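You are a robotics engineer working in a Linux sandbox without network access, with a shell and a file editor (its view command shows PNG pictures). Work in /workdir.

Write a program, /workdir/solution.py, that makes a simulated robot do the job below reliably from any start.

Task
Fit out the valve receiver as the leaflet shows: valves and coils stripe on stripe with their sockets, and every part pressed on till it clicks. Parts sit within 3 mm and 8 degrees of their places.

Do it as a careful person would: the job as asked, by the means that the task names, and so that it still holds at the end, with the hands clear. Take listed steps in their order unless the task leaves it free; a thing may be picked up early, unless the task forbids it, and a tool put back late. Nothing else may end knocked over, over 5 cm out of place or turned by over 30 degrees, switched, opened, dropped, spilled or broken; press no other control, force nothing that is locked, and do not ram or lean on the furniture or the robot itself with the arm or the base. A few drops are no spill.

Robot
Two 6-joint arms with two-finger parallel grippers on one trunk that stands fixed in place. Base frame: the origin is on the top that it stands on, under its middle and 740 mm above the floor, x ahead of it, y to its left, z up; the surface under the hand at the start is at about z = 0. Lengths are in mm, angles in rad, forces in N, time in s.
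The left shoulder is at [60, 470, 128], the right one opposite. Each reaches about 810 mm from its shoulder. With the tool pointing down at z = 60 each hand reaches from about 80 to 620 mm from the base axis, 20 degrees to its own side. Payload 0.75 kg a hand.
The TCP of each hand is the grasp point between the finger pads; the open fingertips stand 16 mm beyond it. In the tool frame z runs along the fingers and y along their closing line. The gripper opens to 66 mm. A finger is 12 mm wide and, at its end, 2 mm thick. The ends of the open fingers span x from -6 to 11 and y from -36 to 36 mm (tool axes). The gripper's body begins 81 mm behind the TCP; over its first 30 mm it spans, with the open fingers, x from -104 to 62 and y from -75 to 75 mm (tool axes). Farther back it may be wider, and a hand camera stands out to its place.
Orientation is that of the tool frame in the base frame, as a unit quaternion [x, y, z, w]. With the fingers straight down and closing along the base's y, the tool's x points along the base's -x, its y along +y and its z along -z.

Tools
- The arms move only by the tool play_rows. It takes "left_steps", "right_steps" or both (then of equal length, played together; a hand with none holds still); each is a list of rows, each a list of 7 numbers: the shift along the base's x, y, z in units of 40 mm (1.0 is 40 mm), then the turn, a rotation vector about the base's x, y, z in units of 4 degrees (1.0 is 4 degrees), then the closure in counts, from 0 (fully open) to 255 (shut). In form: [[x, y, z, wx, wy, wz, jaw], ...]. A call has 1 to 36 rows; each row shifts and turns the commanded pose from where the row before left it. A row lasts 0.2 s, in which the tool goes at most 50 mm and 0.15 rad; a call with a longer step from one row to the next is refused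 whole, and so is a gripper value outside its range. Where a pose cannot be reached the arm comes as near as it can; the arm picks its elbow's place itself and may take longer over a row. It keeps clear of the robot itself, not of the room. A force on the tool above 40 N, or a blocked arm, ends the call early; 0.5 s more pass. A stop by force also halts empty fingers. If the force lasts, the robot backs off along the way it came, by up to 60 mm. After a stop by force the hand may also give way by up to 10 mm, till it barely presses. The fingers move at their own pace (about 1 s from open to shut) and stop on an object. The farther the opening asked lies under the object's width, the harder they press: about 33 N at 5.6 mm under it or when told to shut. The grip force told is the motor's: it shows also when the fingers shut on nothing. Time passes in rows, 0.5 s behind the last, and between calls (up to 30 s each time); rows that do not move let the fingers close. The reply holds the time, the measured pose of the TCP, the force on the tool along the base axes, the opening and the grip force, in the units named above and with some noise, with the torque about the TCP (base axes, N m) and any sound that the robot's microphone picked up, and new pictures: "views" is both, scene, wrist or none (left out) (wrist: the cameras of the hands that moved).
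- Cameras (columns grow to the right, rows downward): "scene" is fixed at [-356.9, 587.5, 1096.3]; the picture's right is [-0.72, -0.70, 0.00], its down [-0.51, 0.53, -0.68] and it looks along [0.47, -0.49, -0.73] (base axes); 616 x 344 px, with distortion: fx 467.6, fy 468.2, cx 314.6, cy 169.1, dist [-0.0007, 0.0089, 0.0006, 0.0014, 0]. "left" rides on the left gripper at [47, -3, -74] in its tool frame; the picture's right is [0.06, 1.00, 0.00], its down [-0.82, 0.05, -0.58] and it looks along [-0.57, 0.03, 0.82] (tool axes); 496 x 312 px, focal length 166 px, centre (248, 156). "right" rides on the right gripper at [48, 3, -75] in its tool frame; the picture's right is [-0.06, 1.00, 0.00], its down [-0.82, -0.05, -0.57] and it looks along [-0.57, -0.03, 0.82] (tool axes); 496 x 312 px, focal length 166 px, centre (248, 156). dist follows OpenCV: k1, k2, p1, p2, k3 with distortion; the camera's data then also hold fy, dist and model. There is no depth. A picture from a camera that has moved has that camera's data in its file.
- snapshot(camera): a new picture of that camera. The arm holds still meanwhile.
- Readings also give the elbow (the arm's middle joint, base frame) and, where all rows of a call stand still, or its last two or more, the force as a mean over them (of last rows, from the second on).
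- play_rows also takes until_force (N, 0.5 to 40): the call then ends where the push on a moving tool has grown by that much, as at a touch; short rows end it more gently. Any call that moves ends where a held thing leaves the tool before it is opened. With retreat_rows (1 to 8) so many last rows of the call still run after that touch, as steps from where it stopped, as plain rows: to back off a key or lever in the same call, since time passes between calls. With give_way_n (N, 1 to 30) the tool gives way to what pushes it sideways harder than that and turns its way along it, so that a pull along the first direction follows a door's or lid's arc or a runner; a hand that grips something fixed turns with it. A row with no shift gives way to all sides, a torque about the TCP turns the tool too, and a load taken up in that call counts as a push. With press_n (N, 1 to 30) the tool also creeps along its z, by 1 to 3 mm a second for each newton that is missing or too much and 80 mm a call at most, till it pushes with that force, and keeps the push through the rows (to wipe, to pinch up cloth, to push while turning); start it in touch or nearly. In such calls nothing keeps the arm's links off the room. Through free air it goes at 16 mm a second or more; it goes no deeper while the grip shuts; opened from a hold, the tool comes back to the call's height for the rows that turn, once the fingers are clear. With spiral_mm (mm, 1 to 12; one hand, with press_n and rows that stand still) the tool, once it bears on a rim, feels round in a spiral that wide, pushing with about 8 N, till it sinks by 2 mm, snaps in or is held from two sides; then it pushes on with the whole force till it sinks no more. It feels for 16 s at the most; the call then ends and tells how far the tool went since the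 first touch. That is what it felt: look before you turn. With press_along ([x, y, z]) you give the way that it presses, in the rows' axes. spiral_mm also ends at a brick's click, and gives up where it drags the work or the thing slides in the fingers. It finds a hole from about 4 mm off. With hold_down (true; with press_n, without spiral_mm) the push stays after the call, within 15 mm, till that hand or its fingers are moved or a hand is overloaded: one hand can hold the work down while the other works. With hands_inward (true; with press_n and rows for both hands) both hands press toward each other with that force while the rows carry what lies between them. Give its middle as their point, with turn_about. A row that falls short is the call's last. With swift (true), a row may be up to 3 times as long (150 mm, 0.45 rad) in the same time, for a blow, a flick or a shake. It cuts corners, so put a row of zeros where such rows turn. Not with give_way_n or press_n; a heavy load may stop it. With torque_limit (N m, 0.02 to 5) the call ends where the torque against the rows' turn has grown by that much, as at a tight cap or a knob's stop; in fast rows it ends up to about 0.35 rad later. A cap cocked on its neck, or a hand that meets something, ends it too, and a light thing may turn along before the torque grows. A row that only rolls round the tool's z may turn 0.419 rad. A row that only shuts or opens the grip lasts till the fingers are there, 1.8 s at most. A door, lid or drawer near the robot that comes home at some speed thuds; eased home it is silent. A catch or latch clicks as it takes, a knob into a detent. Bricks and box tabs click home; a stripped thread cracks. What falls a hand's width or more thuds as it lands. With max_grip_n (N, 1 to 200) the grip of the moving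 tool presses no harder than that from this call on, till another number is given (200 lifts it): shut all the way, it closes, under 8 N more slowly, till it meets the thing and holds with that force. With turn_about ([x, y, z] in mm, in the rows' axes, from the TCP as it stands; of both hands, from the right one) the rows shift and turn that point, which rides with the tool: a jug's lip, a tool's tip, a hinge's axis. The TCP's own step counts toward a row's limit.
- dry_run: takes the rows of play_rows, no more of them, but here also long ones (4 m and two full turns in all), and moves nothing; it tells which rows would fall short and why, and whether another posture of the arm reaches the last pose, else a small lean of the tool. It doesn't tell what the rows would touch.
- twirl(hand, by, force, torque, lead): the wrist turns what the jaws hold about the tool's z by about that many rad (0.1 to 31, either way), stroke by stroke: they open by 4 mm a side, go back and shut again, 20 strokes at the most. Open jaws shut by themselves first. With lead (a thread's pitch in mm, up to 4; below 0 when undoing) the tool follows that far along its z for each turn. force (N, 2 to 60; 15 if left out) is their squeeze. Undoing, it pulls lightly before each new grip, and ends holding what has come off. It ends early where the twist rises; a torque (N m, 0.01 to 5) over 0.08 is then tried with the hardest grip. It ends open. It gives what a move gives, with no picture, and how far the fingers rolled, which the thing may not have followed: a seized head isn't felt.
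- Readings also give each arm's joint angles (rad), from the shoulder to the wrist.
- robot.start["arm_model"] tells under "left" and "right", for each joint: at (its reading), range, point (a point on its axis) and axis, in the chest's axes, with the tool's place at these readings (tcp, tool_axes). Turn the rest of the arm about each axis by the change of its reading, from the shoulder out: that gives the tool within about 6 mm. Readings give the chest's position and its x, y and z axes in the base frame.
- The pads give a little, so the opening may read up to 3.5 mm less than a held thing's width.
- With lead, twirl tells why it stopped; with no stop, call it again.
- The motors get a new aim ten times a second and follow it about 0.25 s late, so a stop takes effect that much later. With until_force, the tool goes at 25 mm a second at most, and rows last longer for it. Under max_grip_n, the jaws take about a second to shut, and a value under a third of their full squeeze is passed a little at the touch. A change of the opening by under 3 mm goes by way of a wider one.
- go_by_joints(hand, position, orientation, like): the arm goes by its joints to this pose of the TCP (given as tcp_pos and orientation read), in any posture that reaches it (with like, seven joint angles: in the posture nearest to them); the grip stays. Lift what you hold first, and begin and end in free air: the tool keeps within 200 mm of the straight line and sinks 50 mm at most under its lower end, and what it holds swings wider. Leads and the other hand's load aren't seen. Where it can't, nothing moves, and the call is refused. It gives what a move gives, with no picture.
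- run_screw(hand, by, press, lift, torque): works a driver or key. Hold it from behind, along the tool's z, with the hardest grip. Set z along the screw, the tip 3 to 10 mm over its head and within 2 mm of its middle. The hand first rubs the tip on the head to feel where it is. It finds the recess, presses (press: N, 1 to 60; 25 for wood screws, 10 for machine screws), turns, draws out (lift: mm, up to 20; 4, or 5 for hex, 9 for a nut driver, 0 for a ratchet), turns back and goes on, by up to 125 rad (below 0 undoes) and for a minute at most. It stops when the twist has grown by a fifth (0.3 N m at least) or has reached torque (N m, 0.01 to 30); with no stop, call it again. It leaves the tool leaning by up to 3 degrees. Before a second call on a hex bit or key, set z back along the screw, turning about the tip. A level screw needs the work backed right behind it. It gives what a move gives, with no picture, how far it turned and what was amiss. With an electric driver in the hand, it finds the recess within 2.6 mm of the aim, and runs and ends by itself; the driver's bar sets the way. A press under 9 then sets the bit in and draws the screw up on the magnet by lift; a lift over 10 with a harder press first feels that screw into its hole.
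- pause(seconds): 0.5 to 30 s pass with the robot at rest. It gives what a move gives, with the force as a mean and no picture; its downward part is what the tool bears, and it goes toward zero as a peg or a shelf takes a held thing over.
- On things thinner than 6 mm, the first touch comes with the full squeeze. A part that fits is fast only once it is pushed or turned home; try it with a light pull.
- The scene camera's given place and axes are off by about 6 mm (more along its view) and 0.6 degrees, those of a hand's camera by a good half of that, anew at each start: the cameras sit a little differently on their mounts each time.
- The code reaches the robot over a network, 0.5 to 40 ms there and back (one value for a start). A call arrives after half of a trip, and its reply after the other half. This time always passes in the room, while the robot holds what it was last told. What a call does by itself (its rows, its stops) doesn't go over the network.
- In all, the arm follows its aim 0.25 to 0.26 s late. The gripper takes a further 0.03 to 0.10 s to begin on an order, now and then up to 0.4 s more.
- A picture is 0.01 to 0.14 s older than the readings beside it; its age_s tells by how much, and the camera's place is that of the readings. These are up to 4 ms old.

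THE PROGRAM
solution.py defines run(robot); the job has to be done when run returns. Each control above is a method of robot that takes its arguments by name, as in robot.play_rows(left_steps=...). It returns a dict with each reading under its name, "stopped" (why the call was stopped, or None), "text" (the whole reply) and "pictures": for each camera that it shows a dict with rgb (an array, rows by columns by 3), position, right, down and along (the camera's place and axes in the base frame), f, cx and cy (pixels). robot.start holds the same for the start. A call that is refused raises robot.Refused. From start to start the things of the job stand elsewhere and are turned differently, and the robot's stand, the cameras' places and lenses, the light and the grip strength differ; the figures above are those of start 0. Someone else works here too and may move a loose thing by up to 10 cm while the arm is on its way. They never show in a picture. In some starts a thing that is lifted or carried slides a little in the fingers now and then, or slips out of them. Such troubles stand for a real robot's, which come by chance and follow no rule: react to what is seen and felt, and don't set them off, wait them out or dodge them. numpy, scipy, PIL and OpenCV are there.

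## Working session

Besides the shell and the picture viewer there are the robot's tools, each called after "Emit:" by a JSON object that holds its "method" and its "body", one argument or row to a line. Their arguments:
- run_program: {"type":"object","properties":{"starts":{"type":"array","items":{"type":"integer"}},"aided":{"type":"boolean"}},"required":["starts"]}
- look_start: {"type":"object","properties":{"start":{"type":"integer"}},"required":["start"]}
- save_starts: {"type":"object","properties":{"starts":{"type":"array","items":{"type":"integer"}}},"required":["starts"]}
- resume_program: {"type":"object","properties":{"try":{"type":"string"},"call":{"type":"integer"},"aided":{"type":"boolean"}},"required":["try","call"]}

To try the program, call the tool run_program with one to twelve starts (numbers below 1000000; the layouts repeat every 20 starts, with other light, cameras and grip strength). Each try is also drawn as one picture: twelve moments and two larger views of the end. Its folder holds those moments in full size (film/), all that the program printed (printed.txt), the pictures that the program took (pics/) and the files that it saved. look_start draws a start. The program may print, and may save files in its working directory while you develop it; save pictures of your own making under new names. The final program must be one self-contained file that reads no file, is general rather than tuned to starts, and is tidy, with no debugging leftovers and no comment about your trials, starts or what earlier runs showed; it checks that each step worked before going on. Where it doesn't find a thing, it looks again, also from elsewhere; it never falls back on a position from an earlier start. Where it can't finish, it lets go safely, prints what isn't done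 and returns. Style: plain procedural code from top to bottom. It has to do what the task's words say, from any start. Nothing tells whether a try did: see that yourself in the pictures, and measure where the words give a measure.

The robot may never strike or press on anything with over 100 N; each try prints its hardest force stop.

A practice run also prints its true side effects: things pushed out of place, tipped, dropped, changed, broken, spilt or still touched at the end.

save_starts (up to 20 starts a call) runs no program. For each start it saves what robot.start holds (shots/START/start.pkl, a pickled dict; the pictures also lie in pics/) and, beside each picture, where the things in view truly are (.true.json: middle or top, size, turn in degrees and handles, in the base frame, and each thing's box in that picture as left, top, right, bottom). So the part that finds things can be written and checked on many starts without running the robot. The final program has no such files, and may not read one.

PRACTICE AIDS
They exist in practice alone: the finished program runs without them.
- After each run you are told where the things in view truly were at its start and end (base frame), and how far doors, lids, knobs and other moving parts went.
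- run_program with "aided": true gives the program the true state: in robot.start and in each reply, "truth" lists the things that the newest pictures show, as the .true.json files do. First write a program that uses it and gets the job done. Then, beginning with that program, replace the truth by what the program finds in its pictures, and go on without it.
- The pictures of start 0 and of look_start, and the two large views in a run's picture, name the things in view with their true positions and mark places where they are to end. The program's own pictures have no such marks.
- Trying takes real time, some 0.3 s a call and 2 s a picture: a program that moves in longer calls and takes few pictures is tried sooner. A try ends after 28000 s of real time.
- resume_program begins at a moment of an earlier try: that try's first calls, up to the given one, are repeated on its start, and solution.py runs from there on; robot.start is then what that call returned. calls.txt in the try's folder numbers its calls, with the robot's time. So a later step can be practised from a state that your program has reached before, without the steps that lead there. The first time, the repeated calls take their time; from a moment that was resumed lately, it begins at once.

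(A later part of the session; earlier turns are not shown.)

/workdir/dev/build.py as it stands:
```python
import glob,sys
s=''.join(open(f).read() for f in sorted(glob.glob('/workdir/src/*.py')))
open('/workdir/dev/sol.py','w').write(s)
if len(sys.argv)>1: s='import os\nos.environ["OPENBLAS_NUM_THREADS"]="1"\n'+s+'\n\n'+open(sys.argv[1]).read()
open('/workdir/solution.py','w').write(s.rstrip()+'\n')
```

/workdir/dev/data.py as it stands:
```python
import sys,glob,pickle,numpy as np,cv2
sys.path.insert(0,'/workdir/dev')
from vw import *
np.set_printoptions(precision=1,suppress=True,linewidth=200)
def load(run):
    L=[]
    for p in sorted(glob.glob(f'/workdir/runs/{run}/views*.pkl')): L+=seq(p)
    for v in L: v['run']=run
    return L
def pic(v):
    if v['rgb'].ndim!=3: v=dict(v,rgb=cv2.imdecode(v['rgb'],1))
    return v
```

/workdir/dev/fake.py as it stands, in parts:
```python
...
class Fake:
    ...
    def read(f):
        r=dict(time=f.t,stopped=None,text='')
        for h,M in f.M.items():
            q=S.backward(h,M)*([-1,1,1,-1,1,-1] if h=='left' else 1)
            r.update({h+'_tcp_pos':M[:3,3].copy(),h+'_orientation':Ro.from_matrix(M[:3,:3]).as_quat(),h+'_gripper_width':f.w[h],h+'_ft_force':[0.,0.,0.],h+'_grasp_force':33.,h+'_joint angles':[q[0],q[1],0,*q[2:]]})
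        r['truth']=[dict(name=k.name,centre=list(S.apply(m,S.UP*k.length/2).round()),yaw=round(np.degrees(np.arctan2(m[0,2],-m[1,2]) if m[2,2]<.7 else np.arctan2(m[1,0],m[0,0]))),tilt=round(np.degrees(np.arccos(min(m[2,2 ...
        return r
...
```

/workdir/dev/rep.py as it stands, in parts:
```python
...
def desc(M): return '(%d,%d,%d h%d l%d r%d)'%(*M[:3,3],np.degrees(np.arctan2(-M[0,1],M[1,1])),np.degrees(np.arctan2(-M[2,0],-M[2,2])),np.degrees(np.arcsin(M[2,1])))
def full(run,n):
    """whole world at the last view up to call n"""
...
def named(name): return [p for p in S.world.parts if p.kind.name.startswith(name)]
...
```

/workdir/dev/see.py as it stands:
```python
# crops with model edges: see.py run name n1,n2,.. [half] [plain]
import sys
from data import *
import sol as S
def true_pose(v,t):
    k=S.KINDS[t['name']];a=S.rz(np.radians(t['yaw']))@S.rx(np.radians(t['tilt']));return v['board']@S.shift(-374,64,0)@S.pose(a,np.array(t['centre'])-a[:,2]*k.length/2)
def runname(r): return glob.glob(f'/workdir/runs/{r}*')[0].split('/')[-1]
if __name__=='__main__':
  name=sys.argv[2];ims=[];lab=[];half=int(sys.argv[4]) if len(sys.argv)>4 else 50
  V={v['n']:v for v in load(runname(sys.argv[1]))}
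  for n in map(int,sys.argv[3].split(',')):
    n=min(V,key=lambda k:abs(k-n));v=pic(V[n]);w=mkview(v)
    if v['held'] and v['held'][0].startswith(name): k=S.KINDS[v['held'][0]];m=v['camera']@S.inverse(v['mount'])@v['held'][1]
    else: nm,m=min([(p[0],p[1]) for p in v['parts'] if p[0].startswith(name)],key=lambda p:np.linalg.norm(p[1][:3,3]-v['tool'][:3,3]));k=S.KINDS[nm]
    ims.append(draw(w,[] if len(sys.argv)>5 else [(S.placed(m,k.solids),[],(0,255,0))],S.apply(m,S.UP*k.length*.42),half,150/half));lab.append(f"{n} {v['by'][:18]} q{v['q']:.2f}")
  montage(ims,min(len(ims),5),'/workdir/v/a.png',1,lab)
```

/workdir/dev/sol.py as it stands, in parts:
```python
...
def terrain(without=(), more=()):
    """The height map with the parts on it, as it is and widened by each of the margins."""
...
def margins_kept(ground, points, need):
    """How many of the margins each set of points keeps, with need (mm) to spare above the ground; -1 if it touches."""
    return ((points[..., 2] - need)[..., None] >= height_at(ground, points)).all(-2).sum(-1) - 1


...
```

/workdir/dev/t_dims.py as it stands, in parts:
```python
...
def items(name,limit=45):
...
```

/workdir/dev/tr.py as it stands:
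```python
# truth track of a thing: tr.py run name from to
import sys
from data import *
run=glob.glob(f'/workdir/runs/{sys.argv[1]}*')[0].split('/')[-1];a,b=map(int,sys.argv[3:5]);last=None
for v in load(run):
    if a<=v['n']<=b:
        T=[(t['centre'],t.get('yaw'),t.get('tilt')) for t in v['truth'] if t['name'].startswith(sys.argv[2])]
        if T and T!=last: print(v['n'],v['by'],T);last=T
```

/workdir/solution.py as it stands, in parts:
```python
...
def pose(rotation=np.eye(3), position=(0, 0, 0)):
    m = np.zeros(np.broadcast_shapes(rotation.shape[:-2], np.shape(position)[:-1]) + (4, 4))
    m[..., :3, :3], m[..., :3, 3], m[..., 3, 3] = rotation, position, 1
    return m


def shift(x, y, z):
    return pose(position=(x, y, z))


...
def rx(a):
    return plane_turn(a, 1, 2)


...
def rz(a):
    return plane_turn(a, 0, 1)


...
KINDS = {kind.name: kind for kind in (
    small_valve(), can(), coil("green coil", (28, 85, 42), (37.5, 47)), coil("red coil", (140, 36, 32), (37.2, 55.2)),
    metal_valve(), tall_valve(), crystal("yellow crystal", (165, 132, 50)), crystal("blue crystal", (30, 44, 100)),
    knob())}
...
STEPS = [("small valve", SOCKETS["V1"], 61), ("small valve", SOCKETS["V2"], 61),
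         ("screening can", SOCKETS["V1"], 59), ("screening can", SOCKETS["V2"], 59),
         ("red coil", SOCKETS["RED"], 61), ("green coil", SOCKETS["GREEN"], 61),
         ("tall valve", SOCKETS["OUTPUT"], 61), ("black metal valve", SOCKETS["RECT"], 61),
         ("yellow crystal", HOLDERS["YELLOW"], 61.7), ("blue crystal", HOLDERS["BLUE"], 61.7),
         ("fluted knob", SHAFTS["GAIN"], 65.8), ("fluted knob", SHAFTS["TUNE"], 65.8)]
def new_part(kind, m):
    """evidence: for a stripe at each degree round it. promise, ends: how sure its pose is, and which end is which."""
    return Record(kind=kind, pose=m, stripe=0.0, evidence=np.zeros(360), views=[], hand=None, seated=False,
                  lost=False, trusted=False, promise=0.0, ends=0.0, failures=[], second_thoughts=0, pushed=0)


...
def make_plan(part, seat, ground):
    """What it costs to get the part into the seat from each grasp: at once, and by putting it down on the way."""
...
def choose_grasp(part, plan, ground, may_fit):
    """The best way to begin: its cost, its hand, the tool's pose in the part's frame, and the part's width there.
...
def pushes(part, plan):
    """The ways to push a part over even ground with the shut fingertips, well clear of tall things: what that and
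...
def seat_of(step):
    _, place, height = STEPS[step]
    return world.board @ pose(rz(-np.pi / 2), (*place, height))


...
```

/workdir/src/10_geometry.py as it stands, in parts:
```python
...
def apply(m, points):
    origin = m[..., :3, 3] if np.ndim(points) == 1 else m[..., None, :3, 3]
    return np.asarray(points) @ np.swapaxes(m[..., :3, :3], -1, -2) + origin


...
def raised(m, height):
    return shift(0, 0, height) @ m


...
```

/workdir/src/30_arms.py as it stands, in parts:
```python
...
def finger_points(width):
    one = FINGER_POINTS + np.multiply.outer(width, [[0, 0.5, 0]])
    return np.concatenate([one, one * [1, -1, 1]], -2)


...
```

Emit:
{"method": "run_program", "body": {
  "starts": [768,828,788,688,739,759],
  "aided": true
}}

```text
start 768: the program ran to its end; ended at 156 s after 65 calls; force stops 0; side effects: rx output is still touched; picture: runs/048_start768/film.png
truly, at the start (base frame, mm): small valve middle [214.0, 49.0, 22.0], turned 92.0 degrees; small valve middle [240.0, -139.0, 24.0], turned -59.0 degrees; tall valve middle [506.0, -148.0, 30.0], turned -87.0 degrees; black metal valve middle [300.0, -316.0, 24.0], turned -178.0 degrees; red coil middle [195.0, -21.0, 40.0], turned 114.0 degrees; green coil middle [418.0, -357.0, 23.0], turned 165.0 degrees; blue crystal middle [535.0, -379.0, 5.0], turned 67.0 degrees; yellow crystal middle [244.0, -314.0, 14.0], turned -55.0 degrees; screening can middle [278.0, 125.0, 56.0], turned -125.0 degrees; fluted knob middle [133.0, 37.0, 11.0], turned -34.0 degrees; screening can middle [472.0, 122.0, 56.0], turned -90.0 degrees; fluted knob middle [205.0, 245.0, 11.0], turned -62.0 degrees; orange t-shirt middle [278.0, 398.0, 51.0], its own corners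 (two of the hem, then the upper outer ends) [[279.0, 484.0, 1.0], [250.0, 446.0, 2.0], [187.0, 320.0, 1.0], [207.0, 464.0, 1.0]], the middle of its top edge [241.0, 344.0, 77.0], 11% lying open; green t-shirt middle [329.0, -518.0, 42.0], its own corners (two of the hem, then the upper outer ends) [[293.0, -397.0, 2.0], [195.0, -551.0, 11.0], [266.0, -576.0, 11.0], [343.0, -464.0, 1.0]], the middle of its top edge [277.0, -623.0, 8.0], 12% lying open; grey caddy middle [319.0, 688.0, 21.0], turned -90.0 degrees; receiver chassis middle [374.0, -64.0, 65.0], turned -90.0 degrees
truly, at the end (base frame, mm): small valve middle [214.0, 49.0, 22.0], turned 92.0 degrees; small valve middle [240.0, -139.0, 24.0], turned -59.0 degrees; tall valve middle [515.0, -144.0, 176.0], turned -72.0 degrees; black metal valve middle [300.0, -316.0, 24.0], turned -178.0 degrees; red coil middle [195.0, -21.0, 40.0], turned 114.0 degrees; green coil middle [418.0, -357.0, 23.0], turned 165.0 degrees; blue crystal middle [535.0, -379.0, 5.0], turned 67.0 degrees; yellow crystal middle [244.0, -314.0, 14.0], turned -55.0 degrees; screening can middle [278.0, 125.0, 56.0], turned -125.0 degrees; fluted knob middle [133.0, 37.0, 11.0], turned -34.0 degrees; screening can middle [472.0, 122.0, 56.0], turned -90.0 degrees; fluted knob middle [205.0, 245.0, 11.0], turned -62.0 degrees; orange t-shirt middle [278.0, 398.0, 51.0], its own corners (two of the hem, then the upper outer ends) [[279.0, 484.0, 1.0], [250.0, 446.0, 2.0], [187.0, 320.0, 1.0], [207.0, 464.0, 1.0]], the middle of its top edge [241.0, 344.0, 77.0], 11% lying open; receiver chassis middle [374.0, -64.0, 65.0], turned -90.0 degrees; receiver leaflet middle [647.0, -38.0, 133.0], turned -90.0 degrees; blue work board middle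 [374.0, -64.0, 13.0], turned -90.0 degrees
real 272 cpu 86 calls 65 views 28 seated 0

start 828: the program ran to its end; ended at 254 s after 98 calls; force stops 0; side effects: rx output is still touched; picture: runs/048_start828/film.png
truly, at the start (base frame, mm): small valve middle [214.0, 49.0, 22.0], turned 92.0 degrees; small valve middle [240.0, -139.0, 24.0], turned -59.0 degrees; tall valve middle [506.0, -148.0, 30.0], turned -87.0 degrees; black metal valve middle [299.0, -316.0, 24.0], turned -178.0 degrees; red coil middle [195.0, -21.0, 40.0], turned 114.0 degrees; green coil middle [418.0, -357.0, 23.0], turned 165.0 degrees; blue crystal middle [535.0, -379.0, 5.0], turned 67.0 degrees; yellow crystal middle [244.0, -314.0, 14.0], turned -55.0 degrees; screening can middle [278.0, 125.0, 56.0], turned -125.0 degrees; fluted knob middle [133.0, 37.0, 11.0], turned -34.0 degrees; screening can middle [472.0, 122.0, 56.0], turned -90.0 degrees; fluted knob middle [205.0, 245.0, 11.0], turned -62.0 degrees; orange t-shirt middle [278.0, 398.0, 51.0], its own corners (two of the hem, then the upper outer ends) [[279.0, 484.0, 1.0], [250.0, 446.0, 2.0], [187.0, 320.0, 1.0], [208.0, 464.0, 1.0]], the middle of its top edge [241.0, 344.0, 77.0], 11% lying open; green t-shirt middle [328.0, -518.0, 42.0], its own corners (two of the hem, then the upper outer ends) [[292.0, -397.0, 2.0], [195.0, -551.0, 11.0], [265.0, -576.0, 11.0], [342.0, -465.0, 1.0]], the middle of its top edge [277.0, -623.0, 8.0], 12% lying open; folded blue t-shirt middle [583.0, 387.0, 29.0], turned -89.0 degrees; folded blue t-shirt middle [588.0, 393.0, 10.0], turned -91.0 degrees
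truly, at the end (base frame, mm): small valve middle [214.0, 49.0, 22.0], turned 92.0 degrees; small valve middle [240.0, -139.0, 24.0], turned -59.0 degrees; tall valve middle [513.0, -176.0, 177.0], turned -5.0 degrees; black metal valve middle [299.0, -316.0, 24.0], turned -178.0 degrees; red coil middle [195.0, -21.0, 40.0], turned 114.0 degrees; green coil middle [418.0, -357.0, 23.0], turned 165.0 degrees; blue crystal middle [535.0, -379.0, 5.0], turned 67.0 degrees; yellow crystal middle [244.0, -314.0, 14.0], turned -55.0 degrees; screening can middle [278.0, 125.0, 56.0], turned -125.0 degrees; fluted knob middle [133.0, 37.0, 11.0], turned -34.0 degrees; screening can middle [472.0, 122.0, 56.0], turned -90.0 degrees; fluted knob middle [205.0, 245.0, 11.0], turned -62.0 degrees; orange t-shirt middle [278.0, 398.0, 51.0], its own corners (two of the hem, then the upper outer ends) [[279.0, 484.0, 1.0], [250.0, 446.0, 2.0], [187.0, 320.0, 1.0], [208.0, 464.0, 1.0]], the middle of its top edge [241.0, 344.0, 77.0], 11% lying open; receiver chassis middle [374.0, -64.0, 65.0], turned -90.0 degrees; receiver leaflet middle [647.0, -38.0, 133.0], turned -90.0 degrees; blue work board middle [374.0, -64.0, 13.0], turned -90.0 degrees
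real 384 cpu 113 calls 98 views 40 seated 0

start 788: the program ran to its end; ended at 189 s after 72 calls; force stops 0; side effects: rx output is still touched; picture: runs/048_start788/film.png
truly, at the start (base frame, mm): small valve middle [214.0, 49.0, 22.0], turned 92.0 degrees; small valve middle [240.0, -139.0, 24.0], turned -59.0 degrees; tall valve middle [506.0, -148.0, 30.0], turned -87.0 degrees; black metal valve middle [300.0, -316.0, 24.0], turned -178.0 degrees; red coil middle [195.0, -21.0, 40.0], turned 114.0 degrees; green coil middle [418.0, -357.0, 23.0], turned 165.0 degrees; blue crystal middle [535.0, -379.0, 5.0], turned 67.0 degrees; yellow crystal middle [244.0, -314.0, 14.0], turned -55.0 degrees; screening can middle [278.0, 125.0, 56.0], turned -125.0 degrees; fluted knob middle [133.0, 37.0, 11.0], turned -34.0 degrees; screening can middle [472.0, 122.0, 56.0], turned -90.0 degrees; fluted knob middle [205.0, 245.0, 11.0], turned -62.0 degrees; orange t-shirt middle [278.0, 398.0, 51.0], its own corners (two of the hem, then the upper outer ends) [[279.0, 484.0, 1.0], [250.0, 446.0, 2.0], [187.0, 320.0, 1.0], [207.0, 464.0, 1.0]], the middle of its top edge [241.0, 344.0, 77.0], 11% lying open; green t-shirt middle [329.0, -518.0, 42.0], its own corners (two of the hem, then the upper outer ends) [[293.0, -397.0, 2.0], [195.0, -551.0, 11.0], [266.0, -576.0, 11.0], [343.0, -464.0, 1.0]], the middle of its top edge [277.0, -623.0, 8.0], 12% lying open; receiver chassis middle [374.0, -64.0, 65.0], turned -90.0 degrees; grey caddy middle [319.0, 688.0, 21.0], turned -90.0 degrees
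truly, at the end (base frame, mm): small valve middle [214.0, 49.0, 22.0], turned 92.0 degrees; small valve middle [240.0, -139.0, 24.0], turned -59.0 degrees; tall valve middle [517.0, -142.0, 180.0], turned -64.0 degrees; black metal valve middle [300.0, -316.0, 24.0], turned -178.0 degrees; red coil middle [195.0, -21.0, 40.0], turned 114.0 degrees; green coil middle [418.0, -357.0, 23.0], turned 165.0 degrees; blue crystal middle [535.0, -379.0, 5.0], turned 67.0 degrees; yellow crystal middle [244.0, -314.0, 14.0], turned -55.0 degrees; screening can middle [278.0, 125.0, 56.0], turned -125.0 degrees; fluted knob middle [133.0, 37.0, 11.0], turned -34.0 degrees; screening can middle [472.0, 122.0, 56.0], turned -90.0 degrees; fluted knob middle [205.0, 245.0, 11.0], turned -62.0 degrees; orange t-shirt middle [278.0, 398.0, 51.0], its own corners (two of the hem, then the upper outer ends) [[279.0, 484.0, 1.0], [250.0, 446.0, 2.0], [187.0, 320.0, 1.0], [207.0, 464.0, 1.0]], the middle of its top edge [241.0, 344.0, 77.0], 11% lying open; receiver leaflet middle [647.0, -38.0, 133.0], turned -90.0 degrees; receiver chassis middle [374.0, -64.0, 65.0], turned -90.0 degrees; blue work board middle [374.0, -64.0, 13.0], turned -90.0 degrees
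real 325 cpu 103 calls 72 views 31 seated 0

start 688: the program ran to its end; ended at 161 s after 65 calls; force stops 0; side effects: rx output is still touched; picture: runs/048_start688/film.png
truly, at the start (base frame, mm): small valve middle [214.0, 49.0, 22.0], turned 92.0 degrees; small valve middle [240.0, -139.0, 24.0], turned -59.0 degrees; tall valve middle [506.0, -148.0, 30.0], turned -87.0 degrees; black metal valve middle [299.0, -316.0, 24.0], turned -178.0 degrees; red coil middle [195.0, -21.0, 40.0], turned 114.0 degrees; green coil middle [418.0, -357.0, 23.0], turned 165.0 degrees; blue crystal middle [535.0, -379.0, 5.0], turned 67.0 degrees; yellow crystal middle [244.0, -314.0, 14.0], turned -55.0 degrees; screening can middle [278.0, 125.0, 56.0], turned -125.0 degrees; fluted knob middle [133.0, 37.0, 11.0], turned -34.0 degrees; screening can middle [472.0, 122.0, 56.0], turned -90.0 degrees; fluted knob middle [205.0, 245.0, 11.0], turned -62.0 degrees; orange t-shirt middle [278.0, 398.0, 51.0], its own corners (two of the hem, then the upper outer ends) [[279.0, 484.0, 1.0], [250.0, 446.0, 2.0], [187.0, 320.0, 1.0], [208.0, 464.0, 1.0]], the middle of its top edge [241.0, 344.0, 77.0], 11% lying open; green t-shirt middle [328.0, -518.0, 42.0], its own corners (two of the hem, then the upper outer ends) [[292.0, -397.0, 2.0], [195.0, -551.0, 11.0], [265.0, -576.0, 11.0], [342.0, -465.0, 1.0]], the middle of its top edge [277.0, -623.0, 8.0], 12% lying open; folded blue t-shirt middle [583.0, 387.0, 29.0], turned -89.0 degrees; folded blue t-shirt middle [588.0, 393.0, 10.0], turned -91.0 degrees
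truly, at the end (base frame, mm): small valve middle [214.0, 49.0, 22.0], turned 92.0 degrees; small valve middle [240.0, -139.0, 24.0], turned -59.0 degrees; tall valve middle [510.0, -147.0, 183.0], turned -85.0 degrees; black metal valve middle [299.0, -316.0, 24.0], turned -178.0 degrees; red coil middle [195.0, -21.0, 40.0], turned 114.0 degrees; green coil middle [418.0, -357.0, 23.0], turned 165.0 degrees; blue crystal middle [535.0, -379.0, 5.0], turned 67.0 degrees; yellow crystal middle [244.0, -314.0, 14.0], turned -55.0 degrees; screening can middle [278.0, 125.0, 56.0], turned -125.0 degrees; fluted knob middle [133.0, 37.0, 11.0], turned -34.0 degrees; screening can middle [472.0, 122.0, 56.0], turned -90.0 degrees; fluted knob middle [205.0, 245.0, 11.0], turned -62.0 degrees; orange t-shirt middle [278.0, 398.0, 51.0], its own corners (two of the hem, then the upper outer ends) [[279.0, 484.0, 1.0], [250.0, 446.0, 2.0], [187.0, 320.0, 1.0], [208.0, 464.0, 1.0]], the middle of its top edge [241.0, 344.0, 77.0], 11% lying open; receiver chassis middle [374.0, -64.0, 65.0], turned -90.0 degrees; receiver leaflet middle [647.0, -38.0, 133.0], turned -90.0 degrees; blue work board middle [374.0, -64.0, 13.0], turned -90.0 degrees
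real 293 cpu 84 calls 65 views 28 seated 0

start 739: the program ran to its end; ended at 275 s after 94 calls; force stops 0; side effects: rx output is still touched; picture: runs/048_start739/film.png
truly, at the start (base frame, mm): small valve middle [321.0, 280.0, 15.0], turned 1.0 degrees; small valve middle [202.0, 104.0, 41.0], turned -37.0 degrees; tall valve middle [506.0, -126.0, 30.0], turned 93.0 degrees; black metal valve middle [543.0, -372.0, 42.0], turned -159.0 degrees; red coil middle [179.0, -83.0, 40.0], turned -95.0 degrees; green coil middle [470.0, -281.0, 25.0], turned -89.0 degrees; blue crystal middle [210.0, -349.0, 13.0], turned -127.0 degrees; yellow crystal middle [221.0, -170.0, 14.0], turned -46.0 degrees; screening can middle [588.0, 202.0, 20.0], turned -88.0 degrees; fluted knob middle [144.0, 84.0, 11.0], turned 155.0 degrees; screening can middle [249.0, 46.0, 56.0], turned -179.0 degrees; fluted knob middle [515.0, -2.0, 20.0], turned 48.0 degrees; receiver chassis middle [374.0, -64.0, 65.0], turned -90.0 degrees; blue work board middle [374.0, -64.0, 13.0], turned -90.0 degrees; green t-shirt middle [329.0, -518.0, 42.0], its own corners (two of the hem, then the upper outer ends) [[293.0, -397.0, 2.0], [195.0, -551.0, 11.0], [266.0, -576.0, 11.0], [343.0, -464.0, 1.0]], the middle of its top edge [277.0, -623.0, 8.0], 12% lying open; receiver leaflet middle [655.0, -67.0, 133.0], turned -92.0 degrees
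truly, at the end (base frame, mm): small valve middle [321.0, 280.0, 15.0], turned 1.0 degrees; small valve middle [202.0, 104.0, 41.0], turned -37.0 degrees; tall valve middle [503.0, -128.0, 201.0], turned 58.0 degrees; black metal valve middle [543.0, -372.0, 42.0], turned -159.0 degrees; red coil middle [179.0, -83.0, 40.0], turned -95.0 degrees; green coil middle [469.0, -281.0, 25.0], turned -89.0 degrees; blue crystal middle [210.0, -349.0, 13.0], turned -127.0 degrees; yellow crystal middle [221.0, -170.0, 14.0], turned -46.0 degrees; screening can middle [588.0, 202.0, 20.0], turned -88.0 degrees; fluted knob middle [144.0, 84.0, 11.0], turned 155.0 degrees; screening can middle [249.0, 46.0, 56.0], turned -179.0 degrees; fluted knob middle [515.0, -2.0, 20.0], turned 48.0 degrees; receiver leaflet middle [655.0, -67.0, 133.0], turned -92.0 degrees; receiver chassis middle [374.0, -64.0, 65.0], turned -90.0 degrees; orange t-shirt middle [278.0, 398.0, 51.0], its own corners (two of the hem, then the upper outer ends) [[279.0, 484.0, 1.0], [250.0, 446.0, 2.0], [187.0, 320.0, 1.0], [207.0, 464.0, 1.0]], the middle of its top edge [241.0, 345.0, 77.0], 11% lying open; blue work board middle [374.0, -64.0, 13.0], turned -90.0 degrees
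real 426 cpu 141 calls 94 views 39 seated 0

start 759: the program ran to its end; ended at 322 s after 104 calls; force stops 0; side effects: rx output is still touched; picture: runs/048_start759/film.png
truly, at the start (base frame, mm): small valve middle [321.0, 280.0, 15.0], turned 1.0 degrees; small valve middle [202.0, 104.0, 41.0], turned -37.0 degrees; tall valve middle [506.0, -126.0, 30.0], turned 93.0 degrees; black metal valve middle [543.0, -372.0, 42.0], turned -159.0 degrees; red coil middle [179.0, -83.0, 40.0], turned -95.0 degrees; green coil middle [470.0, -281.0, 25.0], turned -89.0 degrees; blue crystal middle [210.0, -349.0, 13.0], turned -127.0 degrees; yellow crystal middle [221.0, -170.0, 14.0], turned -46.0 degrees; screening can middle [588.0, 202.0, 20.0], turned -88.0 degrees; fluted knob middle [144.0, 84.0, 11.0], turned 155.0 degrees; screening can middle [249.0, 46.0, 56.0], turned -179.0 degrees; fluted knob middle [515.0, -2.0, 20.0], turned 48.0 degrees; receiver chassis middle [374.0, -64.0, 65.0], turned -90.0 degrees; blue work board middle [374.0, -64.0, 13.0], turned -90.0 degrees; green t-shirt middle [329.0, -518.0, 42.0], its own corners (two of the hem, then the upper outer ends) [[293.0, -397.0, 2.0], [195.0, -551.0, 11.0], [266.0, -576.0, 11.0], [343.0, -464.0, 1.0]], the middle of its top edge [277.0, -623.0, 8.0], 12% lying open; receiver leaflet middle [655.0, -67.0, 133.0], turned -92.0 degrees
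truly, at the end (base frame, mm): small valve middle [202.0, 104.0, 41.0], turned -37.0 degrees; tall valve middle [508.0, -125.0, 188.0], turned 59.0 degrees; black metal valve middle [543.0, -372.0, 42.0], turned -159.0 degrees; red coil middle [179.0, -83.0, 40.0], turned -95.0 degrees; green coil middle [470.0, -281.0, 25.0], turned -89.0 degrees; blue crystal middle [210.0, -349.0, 13.0], turned -127.0 degrees; yellow crystal middle [221.0, -170.0, 14.0], turned -46.0 degrees; screening can middle [588.0, 202.0, 20.0], turned -88.0 degrees; fluted knob middle [144.0, 84.0, 11.0], turned 155.0 degrees; screening can middle [249.0, 46.0, 56.0], turned -179.0 degrees; fluted knob middle [515.0, -2.0, 20.0], turned 48.0 degrees; receiver leaflet middle [655.0, -67.0, 133.0], turned -92.0 degrees; orange t-shirt middle [278.0, 398.0, 51.0], its own corners (two of the hem, then the upper outer ends) [[279.0, 484.0, 1.0], [250.0, 446.0, 2.0], [187.0, 320.0, 1.0], [207.0, 464.0, 1.0]], the middle of its top edge [241.0, 345.0, 77.0], 11% lying open; receiver chassis middle [374.0, -64.0, 65.0], turned -90.0 degrees; blue work board middle [374.0, -64.0, 13.0], turned -90.0 degrees; folded blue t-shirt middle [582.0, 387.0, 29.0], turned -89.0 degrees
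real 481 cpu 176 calls 104 views 42 seated 0
```

```bash
cd /workdir; cp bak/solution_045.py solution.py; cd dev; for r in 768 828 788 688 739 759; do echo == $r; awk '/STEP/{on=1} on' ../runs/048_start$r/notes.txt | grep "choice\|pick open\|   at\|shut\|HELD\|LOST\|!!\|make\|drag\|lower" | cut -c1-110 | head -24; done; python3 tr.py 048_start828 "tall valve" 0 200 | cut -c1-120 | head -12
```

```text
== 768
49 102 choice tall valve 27.71 right (512,-188,40 h95 l60 r-14) 94.28
53 141 pick open 39.00 pose [510.3 -85.0 23.0] [0.04 -0.99 0.11]
55 144 lower [-1.3 0.1 3.5] -0.70
56 145 lower [-1.3 0.2 -0.2] -0.60
57 145    at (511,-190,41 h93 l58 r-15) -0.60
59 147 shut 29.80 expected 32.00
63 152 HELD 29.80
== 828
55 163 choice tall valve 25.09 right (513,-205,36 h-85 l-42 r14) 92.77
59 186 pick open 39.00 pose [508.6 -99.7 22.7] [0.05 -0.98 0.17]
61 190 lower [-0.2 0.4 2.9] -1.30
62 191 lower [-1.0 -0.1 0.6] 0.10
63 191    at (511,-204,42 h-84 l-38 r14) 0.10
65 193 shut 31.70 expected 32.00
71 201 LOST tall valve [522.0 -150.7 7.7]
82 225 choice tall valve 17.72 right (506,-237,37 h-91 l-42 r0) 92.77
86 236 pick open 50.00 pose [509.1 -131.0 23.0] [-0.02 -0.99 0.14]
89 242 lower [-0.1 -0.0 0.1] 0.00
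90 242    at (506,-236,37 h-91 l-39 r0) 0.00
92 243 shut 33.10 expected 32.00
96 249 HELD 32.30
== 788
54 152 choice tall valve 28.19 right (518,-192,37 h-86 l-23 r0) 93.40
56 166 choice tall valve 24.76 right (518,-195,44 h-84 l-47 r14) 93.03
60 171 pick open 44.00 pose [513.4 -88.9 22.8] [0.04 -0.99 0.14]
63 177 lower [-0.7 -0.4 0.3] -0.30
64 177    at (516,-196,42 h-85 l-49 r14) -0.30
66 179 shut 30.60 expected 32.00
70 184 HELD 30.60
== 688
50 110 choice tall valve 27.42 right (535,-231,41 h95 l60 r-14) 94.28
54 148 pick open 50.00 pose [532.5 -127.8 23.3] [0.05 -0.99 0.10]
56 152 lower [0.5 0.8 1.3] 0.20
57 153 lower [0.5 0.5 -0.9] 0.60
58 153    at (535,-232,41 h94 l58 r-14) 0.60
60 154 shut 30.20 expected 32.00
63 158 HELD 30.20
== 739
77 232 choice tall valve 46.42 right (510,-63,41 h80 l10 r0) 97.63
81 259 pick open 47.08 pose [517.5 -162.6 23.8] [-0.07 0.99 0.10]
83 262 lower [0.6 -0.6 2.9] -0.60
84 263 lower [0.8 -0.5 2.6] 1.60
85 264 lower [1.8 -1.0 1.6] 3.10
86 265 lower [2.4 -1.2 0.3] 2.80
87 265    at (513,-64,40 h79 l10 r0) 2.80
89 267 shut 34.30 expected 32.00
92 270 HELD 33.90
== 759
87 278 choice tall valve 46.87 right (506,-64,40 h79 l10 r0) 97.63
91 305 pick open 42.08 pose [512.1 -163.4 25.8] [-0.06 1.00 0.08]
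94 310 lower [-1.0 0.6 3.3] -0.00
95 311 lower [-0.5 1.0 2.8] 1.30
96 312 lower [-0.3 0.5 0.8] 0.50
97 312    at (506,-63,40 h79 l8 r0) 0.50
99 314 shut 31.60 expected 32.00
102 317 HELD 31.60
3 meet_receiver/<genexpr> [([506.0, -148.0, 30.0], -87.0, 84)]
65 set_opening/pick_up [([506.0, -148.0, 30.0], -88.0, 85)]
69 check_grip/pick_up [([502.0, -180.0, 29.0], -6.0, 86)]
96 check_grip/pick_up [([512.0, -176.0, 175.0], -5.0, 87)]
98 check_grip/carry_on [([513.0, -176.0, 177.0], -5.0, 87)]
```

```bash
cd /workdir/dev; awk '$1>=55 && $1<=72' ../runs/048_start828/notes.txt | cut -c1-170 | head -30; python3 - <<'EOF'
from rep import *
f=open('/workdir/runs/048_start828/replies.pkl','rb')
while 1:
    try:r=pickle.load(f)
    except EOFError:break
    if 62<=r[0]<=70: print(r[0],r[1],r[2],{k[6:]:v for k,v in r[4].items() if k in('right_tcp_pos','right_gripper_width','right_grasp_force','right_ft_force')},r[4].get('heard'),r[4].get('stopped'))
w=full('048_start828',59);p=named('tall')[0];gr=S.terrain([p]);m=[v for v in load('048_start828') if v['n']==63][0]['tool'];print(desc(m))
for dz in (0,-2,-4,-6,-8):
    M=S.raised(m,dz);print(dz,[(int(S.margins_kept(gr,S.apply(M,S.finger_points(wd)),S.TIP_NEED)+1)) for wd in (39,44,50,64)],int(S.margins_kept(gr,S.apply(M,S.BODY_POINTS),7)-1))
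EOF
```

```text
55 163 picked [[yellow crystal [249.4 -320.1 14.9] 0.66 0.94]]
55 163 STEP 6 tall
55 163 choice tall valve 25.09 right (513,-205,36 h-85 l-42 r14) 92.77
57 184 promise 0.69
57 184 seen [0.7 -0.8 -0.3] [-3.2 -0.3 -1.0] stripe 0.14 15.00 0.43
59 186 promise 0.71
59 186 seen [-0.1 -0.1 -0.5] [-1.6 -0.0 0.3] stripe 0.14 15.00 0.43
59 186 pick open 39.00 pose [508.6 -99.7 22.7] [0.05 -0.98 0.17]
60 189 swoop [-0.4 0.7 9.2] [0.2 0.1 0.1] 2.60
61 190 lower [-0.2 0.4 2.9] -1.30
62 191 lower [-1.0 -0.1 0.6] 0.10
63 191    at (511,-204,42 h-84 l-38 r14) 0.10
65 193    after (511,-205,41 h-85 l-38 r14) 0.70 31.70
65 193 shut 31.70 expected 32.00
66 195 lift [-4.0 -3.4 -1.2] -6.80
67 196 lift [3.5 2.3 15.6] -6.90
69 198    true held [-14.0 -35.3 -145.0] -6.00 86
71 201 LOST tall valve [522.0 -150.7 7.7]
62 play_rows lower {'tcp_pos': [508.1, -199.7, 45.1], 'ft_force': [1.0, 0.7, 2.7], 'gripper_width': 38.9, 'grasp_force': 0.1} None None
63 snapshot set_opening {} None None
64 play_rows set_opening {'tcp_pos': [508.3, -200.1, 44.6], 'ft_force': [1.1, 0.2, 3.3], 'gripper_width': 31.7, 'grasp_force': 33.3} None None
65 snapshot set_opening {} None None
66 play_rows lift_off {'tcp_pos': [504.0, -203.3, 44.5], 'ft_force': [1.0, 1.5, -4.2], 'gripper_width': 31.6, 'grasp_force': 33.3} None None
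67 play_rows rock {'tcp_pos': [510.3, -198.2, 58.3], 'ft_force': [-0.3, -0.6, -4.3], 'gripper_width': 31.6, 'grasp_force': 33.3} None None
68 play_rows rise {'tcp_pos': [517.8, -196.0, 184.9], 'ft_force': [0.9, 0.6, -3.8], 'gripper_width': 0.1, 'grasp_force': 25.8} None None
69 snapshot check_grip {} None None
70 play_rows set_opening {'tcp_pos': [517.6, -195.6, 186.8], 'ft_force': [0.5, -0.6, -3.4], 'gripper_width': 66.1, 'grasp_force': 0.1} None None
(511,-204,42 h-84 l-38 r14)
0 [2, 2, 0, 0] 3
-2 [0, 0, 0, 0] 3
-4 [0, 0, 0, 0] 2
-6 [0, 0, 0, 0] 2
-8 [0, 0, 0, 0] 2
```

```bash
cd /workdir; python3 dev/build.py; cp bak/solution_045.py solution.py; cd dev; cat > t_early.py <<'EOF'
from rep import *
w=full('048_start828',55);B=w.board@S.shift(-374,64,0);p=named('tall')[0];kind=p.kind
S.note=lambda *a:0
fitted=[]
for k in range(6):
    q=S.new_part(S.KINDS[S.STEPS[k][0]],S.seat_of(k));q.seated=True;fitted.append(q)
for x,y,a,t in ((506,-148,-90,6),(500,-139,-90,-10),(497,-130,-90,6),(489,-111,-90,6),(506,-120,-90,6),(495,-150,-90,6),(486,-150,-90,6)):
    out=[]
    for parts in ([p],[p]+fitted):
        w.parts=parts
        p.pose=B@S.pose(S.rz(np.radians(a+90))@S.rx(np.radians(90-t)),(x,y,30))@S.shift(0,0,-56)
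        gr=S.terrain([p]);plan=S.make_plan(p,S.seat_of(6),gr);c=S.choose_grasp(p,plan,gr,True)
        pu=min(S.pushes(p,plan),key=lambda o:o[0],default=(1000,None,None)) if c.cost>70 else ('-','')
        out.append('%.0f h%.0f push %s %s'%(c.cost,S.apply(c.grasp,S.PAD)[2],pu[0] if pu[0]=='-' else int(pu[0]),pu[1]))
    print(x,y,t,' | '.join(out),flush=True)
EOF
timeout 300 python3 t_early.py 2>&1 | tail -12
```

```text
506 -148 6 24 h93 push -  | 24 h93 push - 
500 -139 -10 56 h25 push -  | 82 h95 push 129 [-0. 43.  0.]
497 -130 6 42 h93 push -  | 43 h93 push - 
489 -111 6 1003 h20 push 1000 None | 1003 h20 push 1000 None
506 -120 6 48 h94 push -  | 49 h94 push - 
495 -150 6 31 h94 push -  | 32 h94 push - 
486 -150 6 1003 h20 push 114 [-0. 43. -0.] | 1003 h20 push 114 [-0. 43. -0.]
```

```bash
cd /workdir; python3 dev/build.py dev/dbg.py; cp bak/solution_045.py solution.py; cd dev; timeout 400 python3 fake.py 8 2>&1 | tail -3 | cut -c1-200; cd ..; python3 dev/final.py /tmp/final.py | head; diff bak/solution_045.py /tmp/final.py; grep -n "#" /tmp/final.py | cut -c1-150 | head -50; head -22 /tmp/final.py
```

```text
Every part is pressed home.
unused local access_cost cost
2462 lines
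1712a1713
> TAPER = 85.0  # the height above which the tall valve tapers towards its top
1732c1733
<     cost = 2.5 * (slant < 0) + 1.0 * (np.abs(slant) > 100) + 5.0 * (height > 90) + np.zeros((len(HEADINGS), 1))
---
>     cost = 2.5 * (slant < 0) + 1.0 * (np.abs(slant) > 100) + 5.0 * (height > TAPER) + np.zeros((len(HEADINGS), 1))
2078c2079
<     the fingers."""
---
>     the fingers. A lying part is gripped deeper at a tapering end, where a shallow grip would squeeze it out."""
2080c2081,2082
<     width, goal = roomiest(ground, part.kind, part.pose @ choice.approach, choice.passing)
---
>     deeper = 4.5 * (lies(part.pose) and apply(choice.grasp, PAD)[2] > TAPER)
>     width, goal = roomiest(ground, part.kind, raised(part.pose @ choice.approach, -deeper), choice.passing)
2084c2086
<     width, goal = roomiest(ground, part.kind, part.pose @ choice.approach, choice.passing)
---
>     width, goal = roomiest(ground, part.kind, raised(part.pose @ choice.approach, -deeper), choice.passing)
7:# ---------------------------------------------------------------- poses
90:# ---------------------------------------------------------------- solids
228:# ---------------------------------------------------------------- the receiver, from the middle of its work board
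269:# ---------------------------------------------------------------- the parts: foot at the origin, stripe towards -y
350:# the leaflet's steps: which kind goes where, and how high its foot then is
365:# ---------------------------------------------------------------- arms
378:# cross-sections of a finger: z, x from and to, y from and to beyond half the opening
586:# ---------------------------------------------------------------- pictures and edges
589:# straight stretches of the outline of the finger on the +y side, with the finger to their one side
717:# ---------------------------------------------------------------- calibration
719:# how far a hand's errors seem to change if the board slides on the table
828:# ---------------------------------------------------------------- colours
931:# ---------------------------------------------------------------- fitting parts to pictures
1155:# ---------------------------------------------------------------- moving clear of things
1313:# ---------------------------------------------------------------- choosing where to look from
1386:# ---------------------------------------------------------------- finding the parts
1581:# ---------------------------------------------------------------- getting to know the place
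1704:# ---------------------------------------------------------------- planning grasps and regrasps
1713:TAPER = 85.0  # the height above which the tall valve tapers towards its top
1889:# ---------------------------------------------------------------- picking up, putting down and pressing home
1892:# where to try for a hole next, forwards and sideways from where it is seen
2203:        if barred == 2:  # only the closed end of a can is borne so high
2299:# ---------------------------------------------------------------- the job
"""Fits out the valve receiver: valves, cans, coils, crystals and knobs, in the leaflet's order."""
from types import SimpleNamespace as Record

import cv2
import numpy as np

# ---------------------------------------------------------------- poses

UP = np.array([0.0, 0.0, 1.0])


def pose(rotation=np.eye(3), position=(0, 0, 0)):
    m = np.zeros(np.broadcast_shapes(rotation.shape[:-2], np.shape(position)[:-1]) + (4, 4))
    m[..., :3, :3], m[..., :3, 3], m[..., 3, 3] = rotation, position, 1
    return m


def shift(x, y, z):
    return pose(position=(x, y, z))


def turn(vector):
```

```bash
cd /workdir; cp /tmp/final.py solution.py; cp solution.py bak/solution_049.py; cp -r src bak/src_049; python3 -c "import ast;ast.parse(open('solution.py').read())"
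```

```text
(no output)
```

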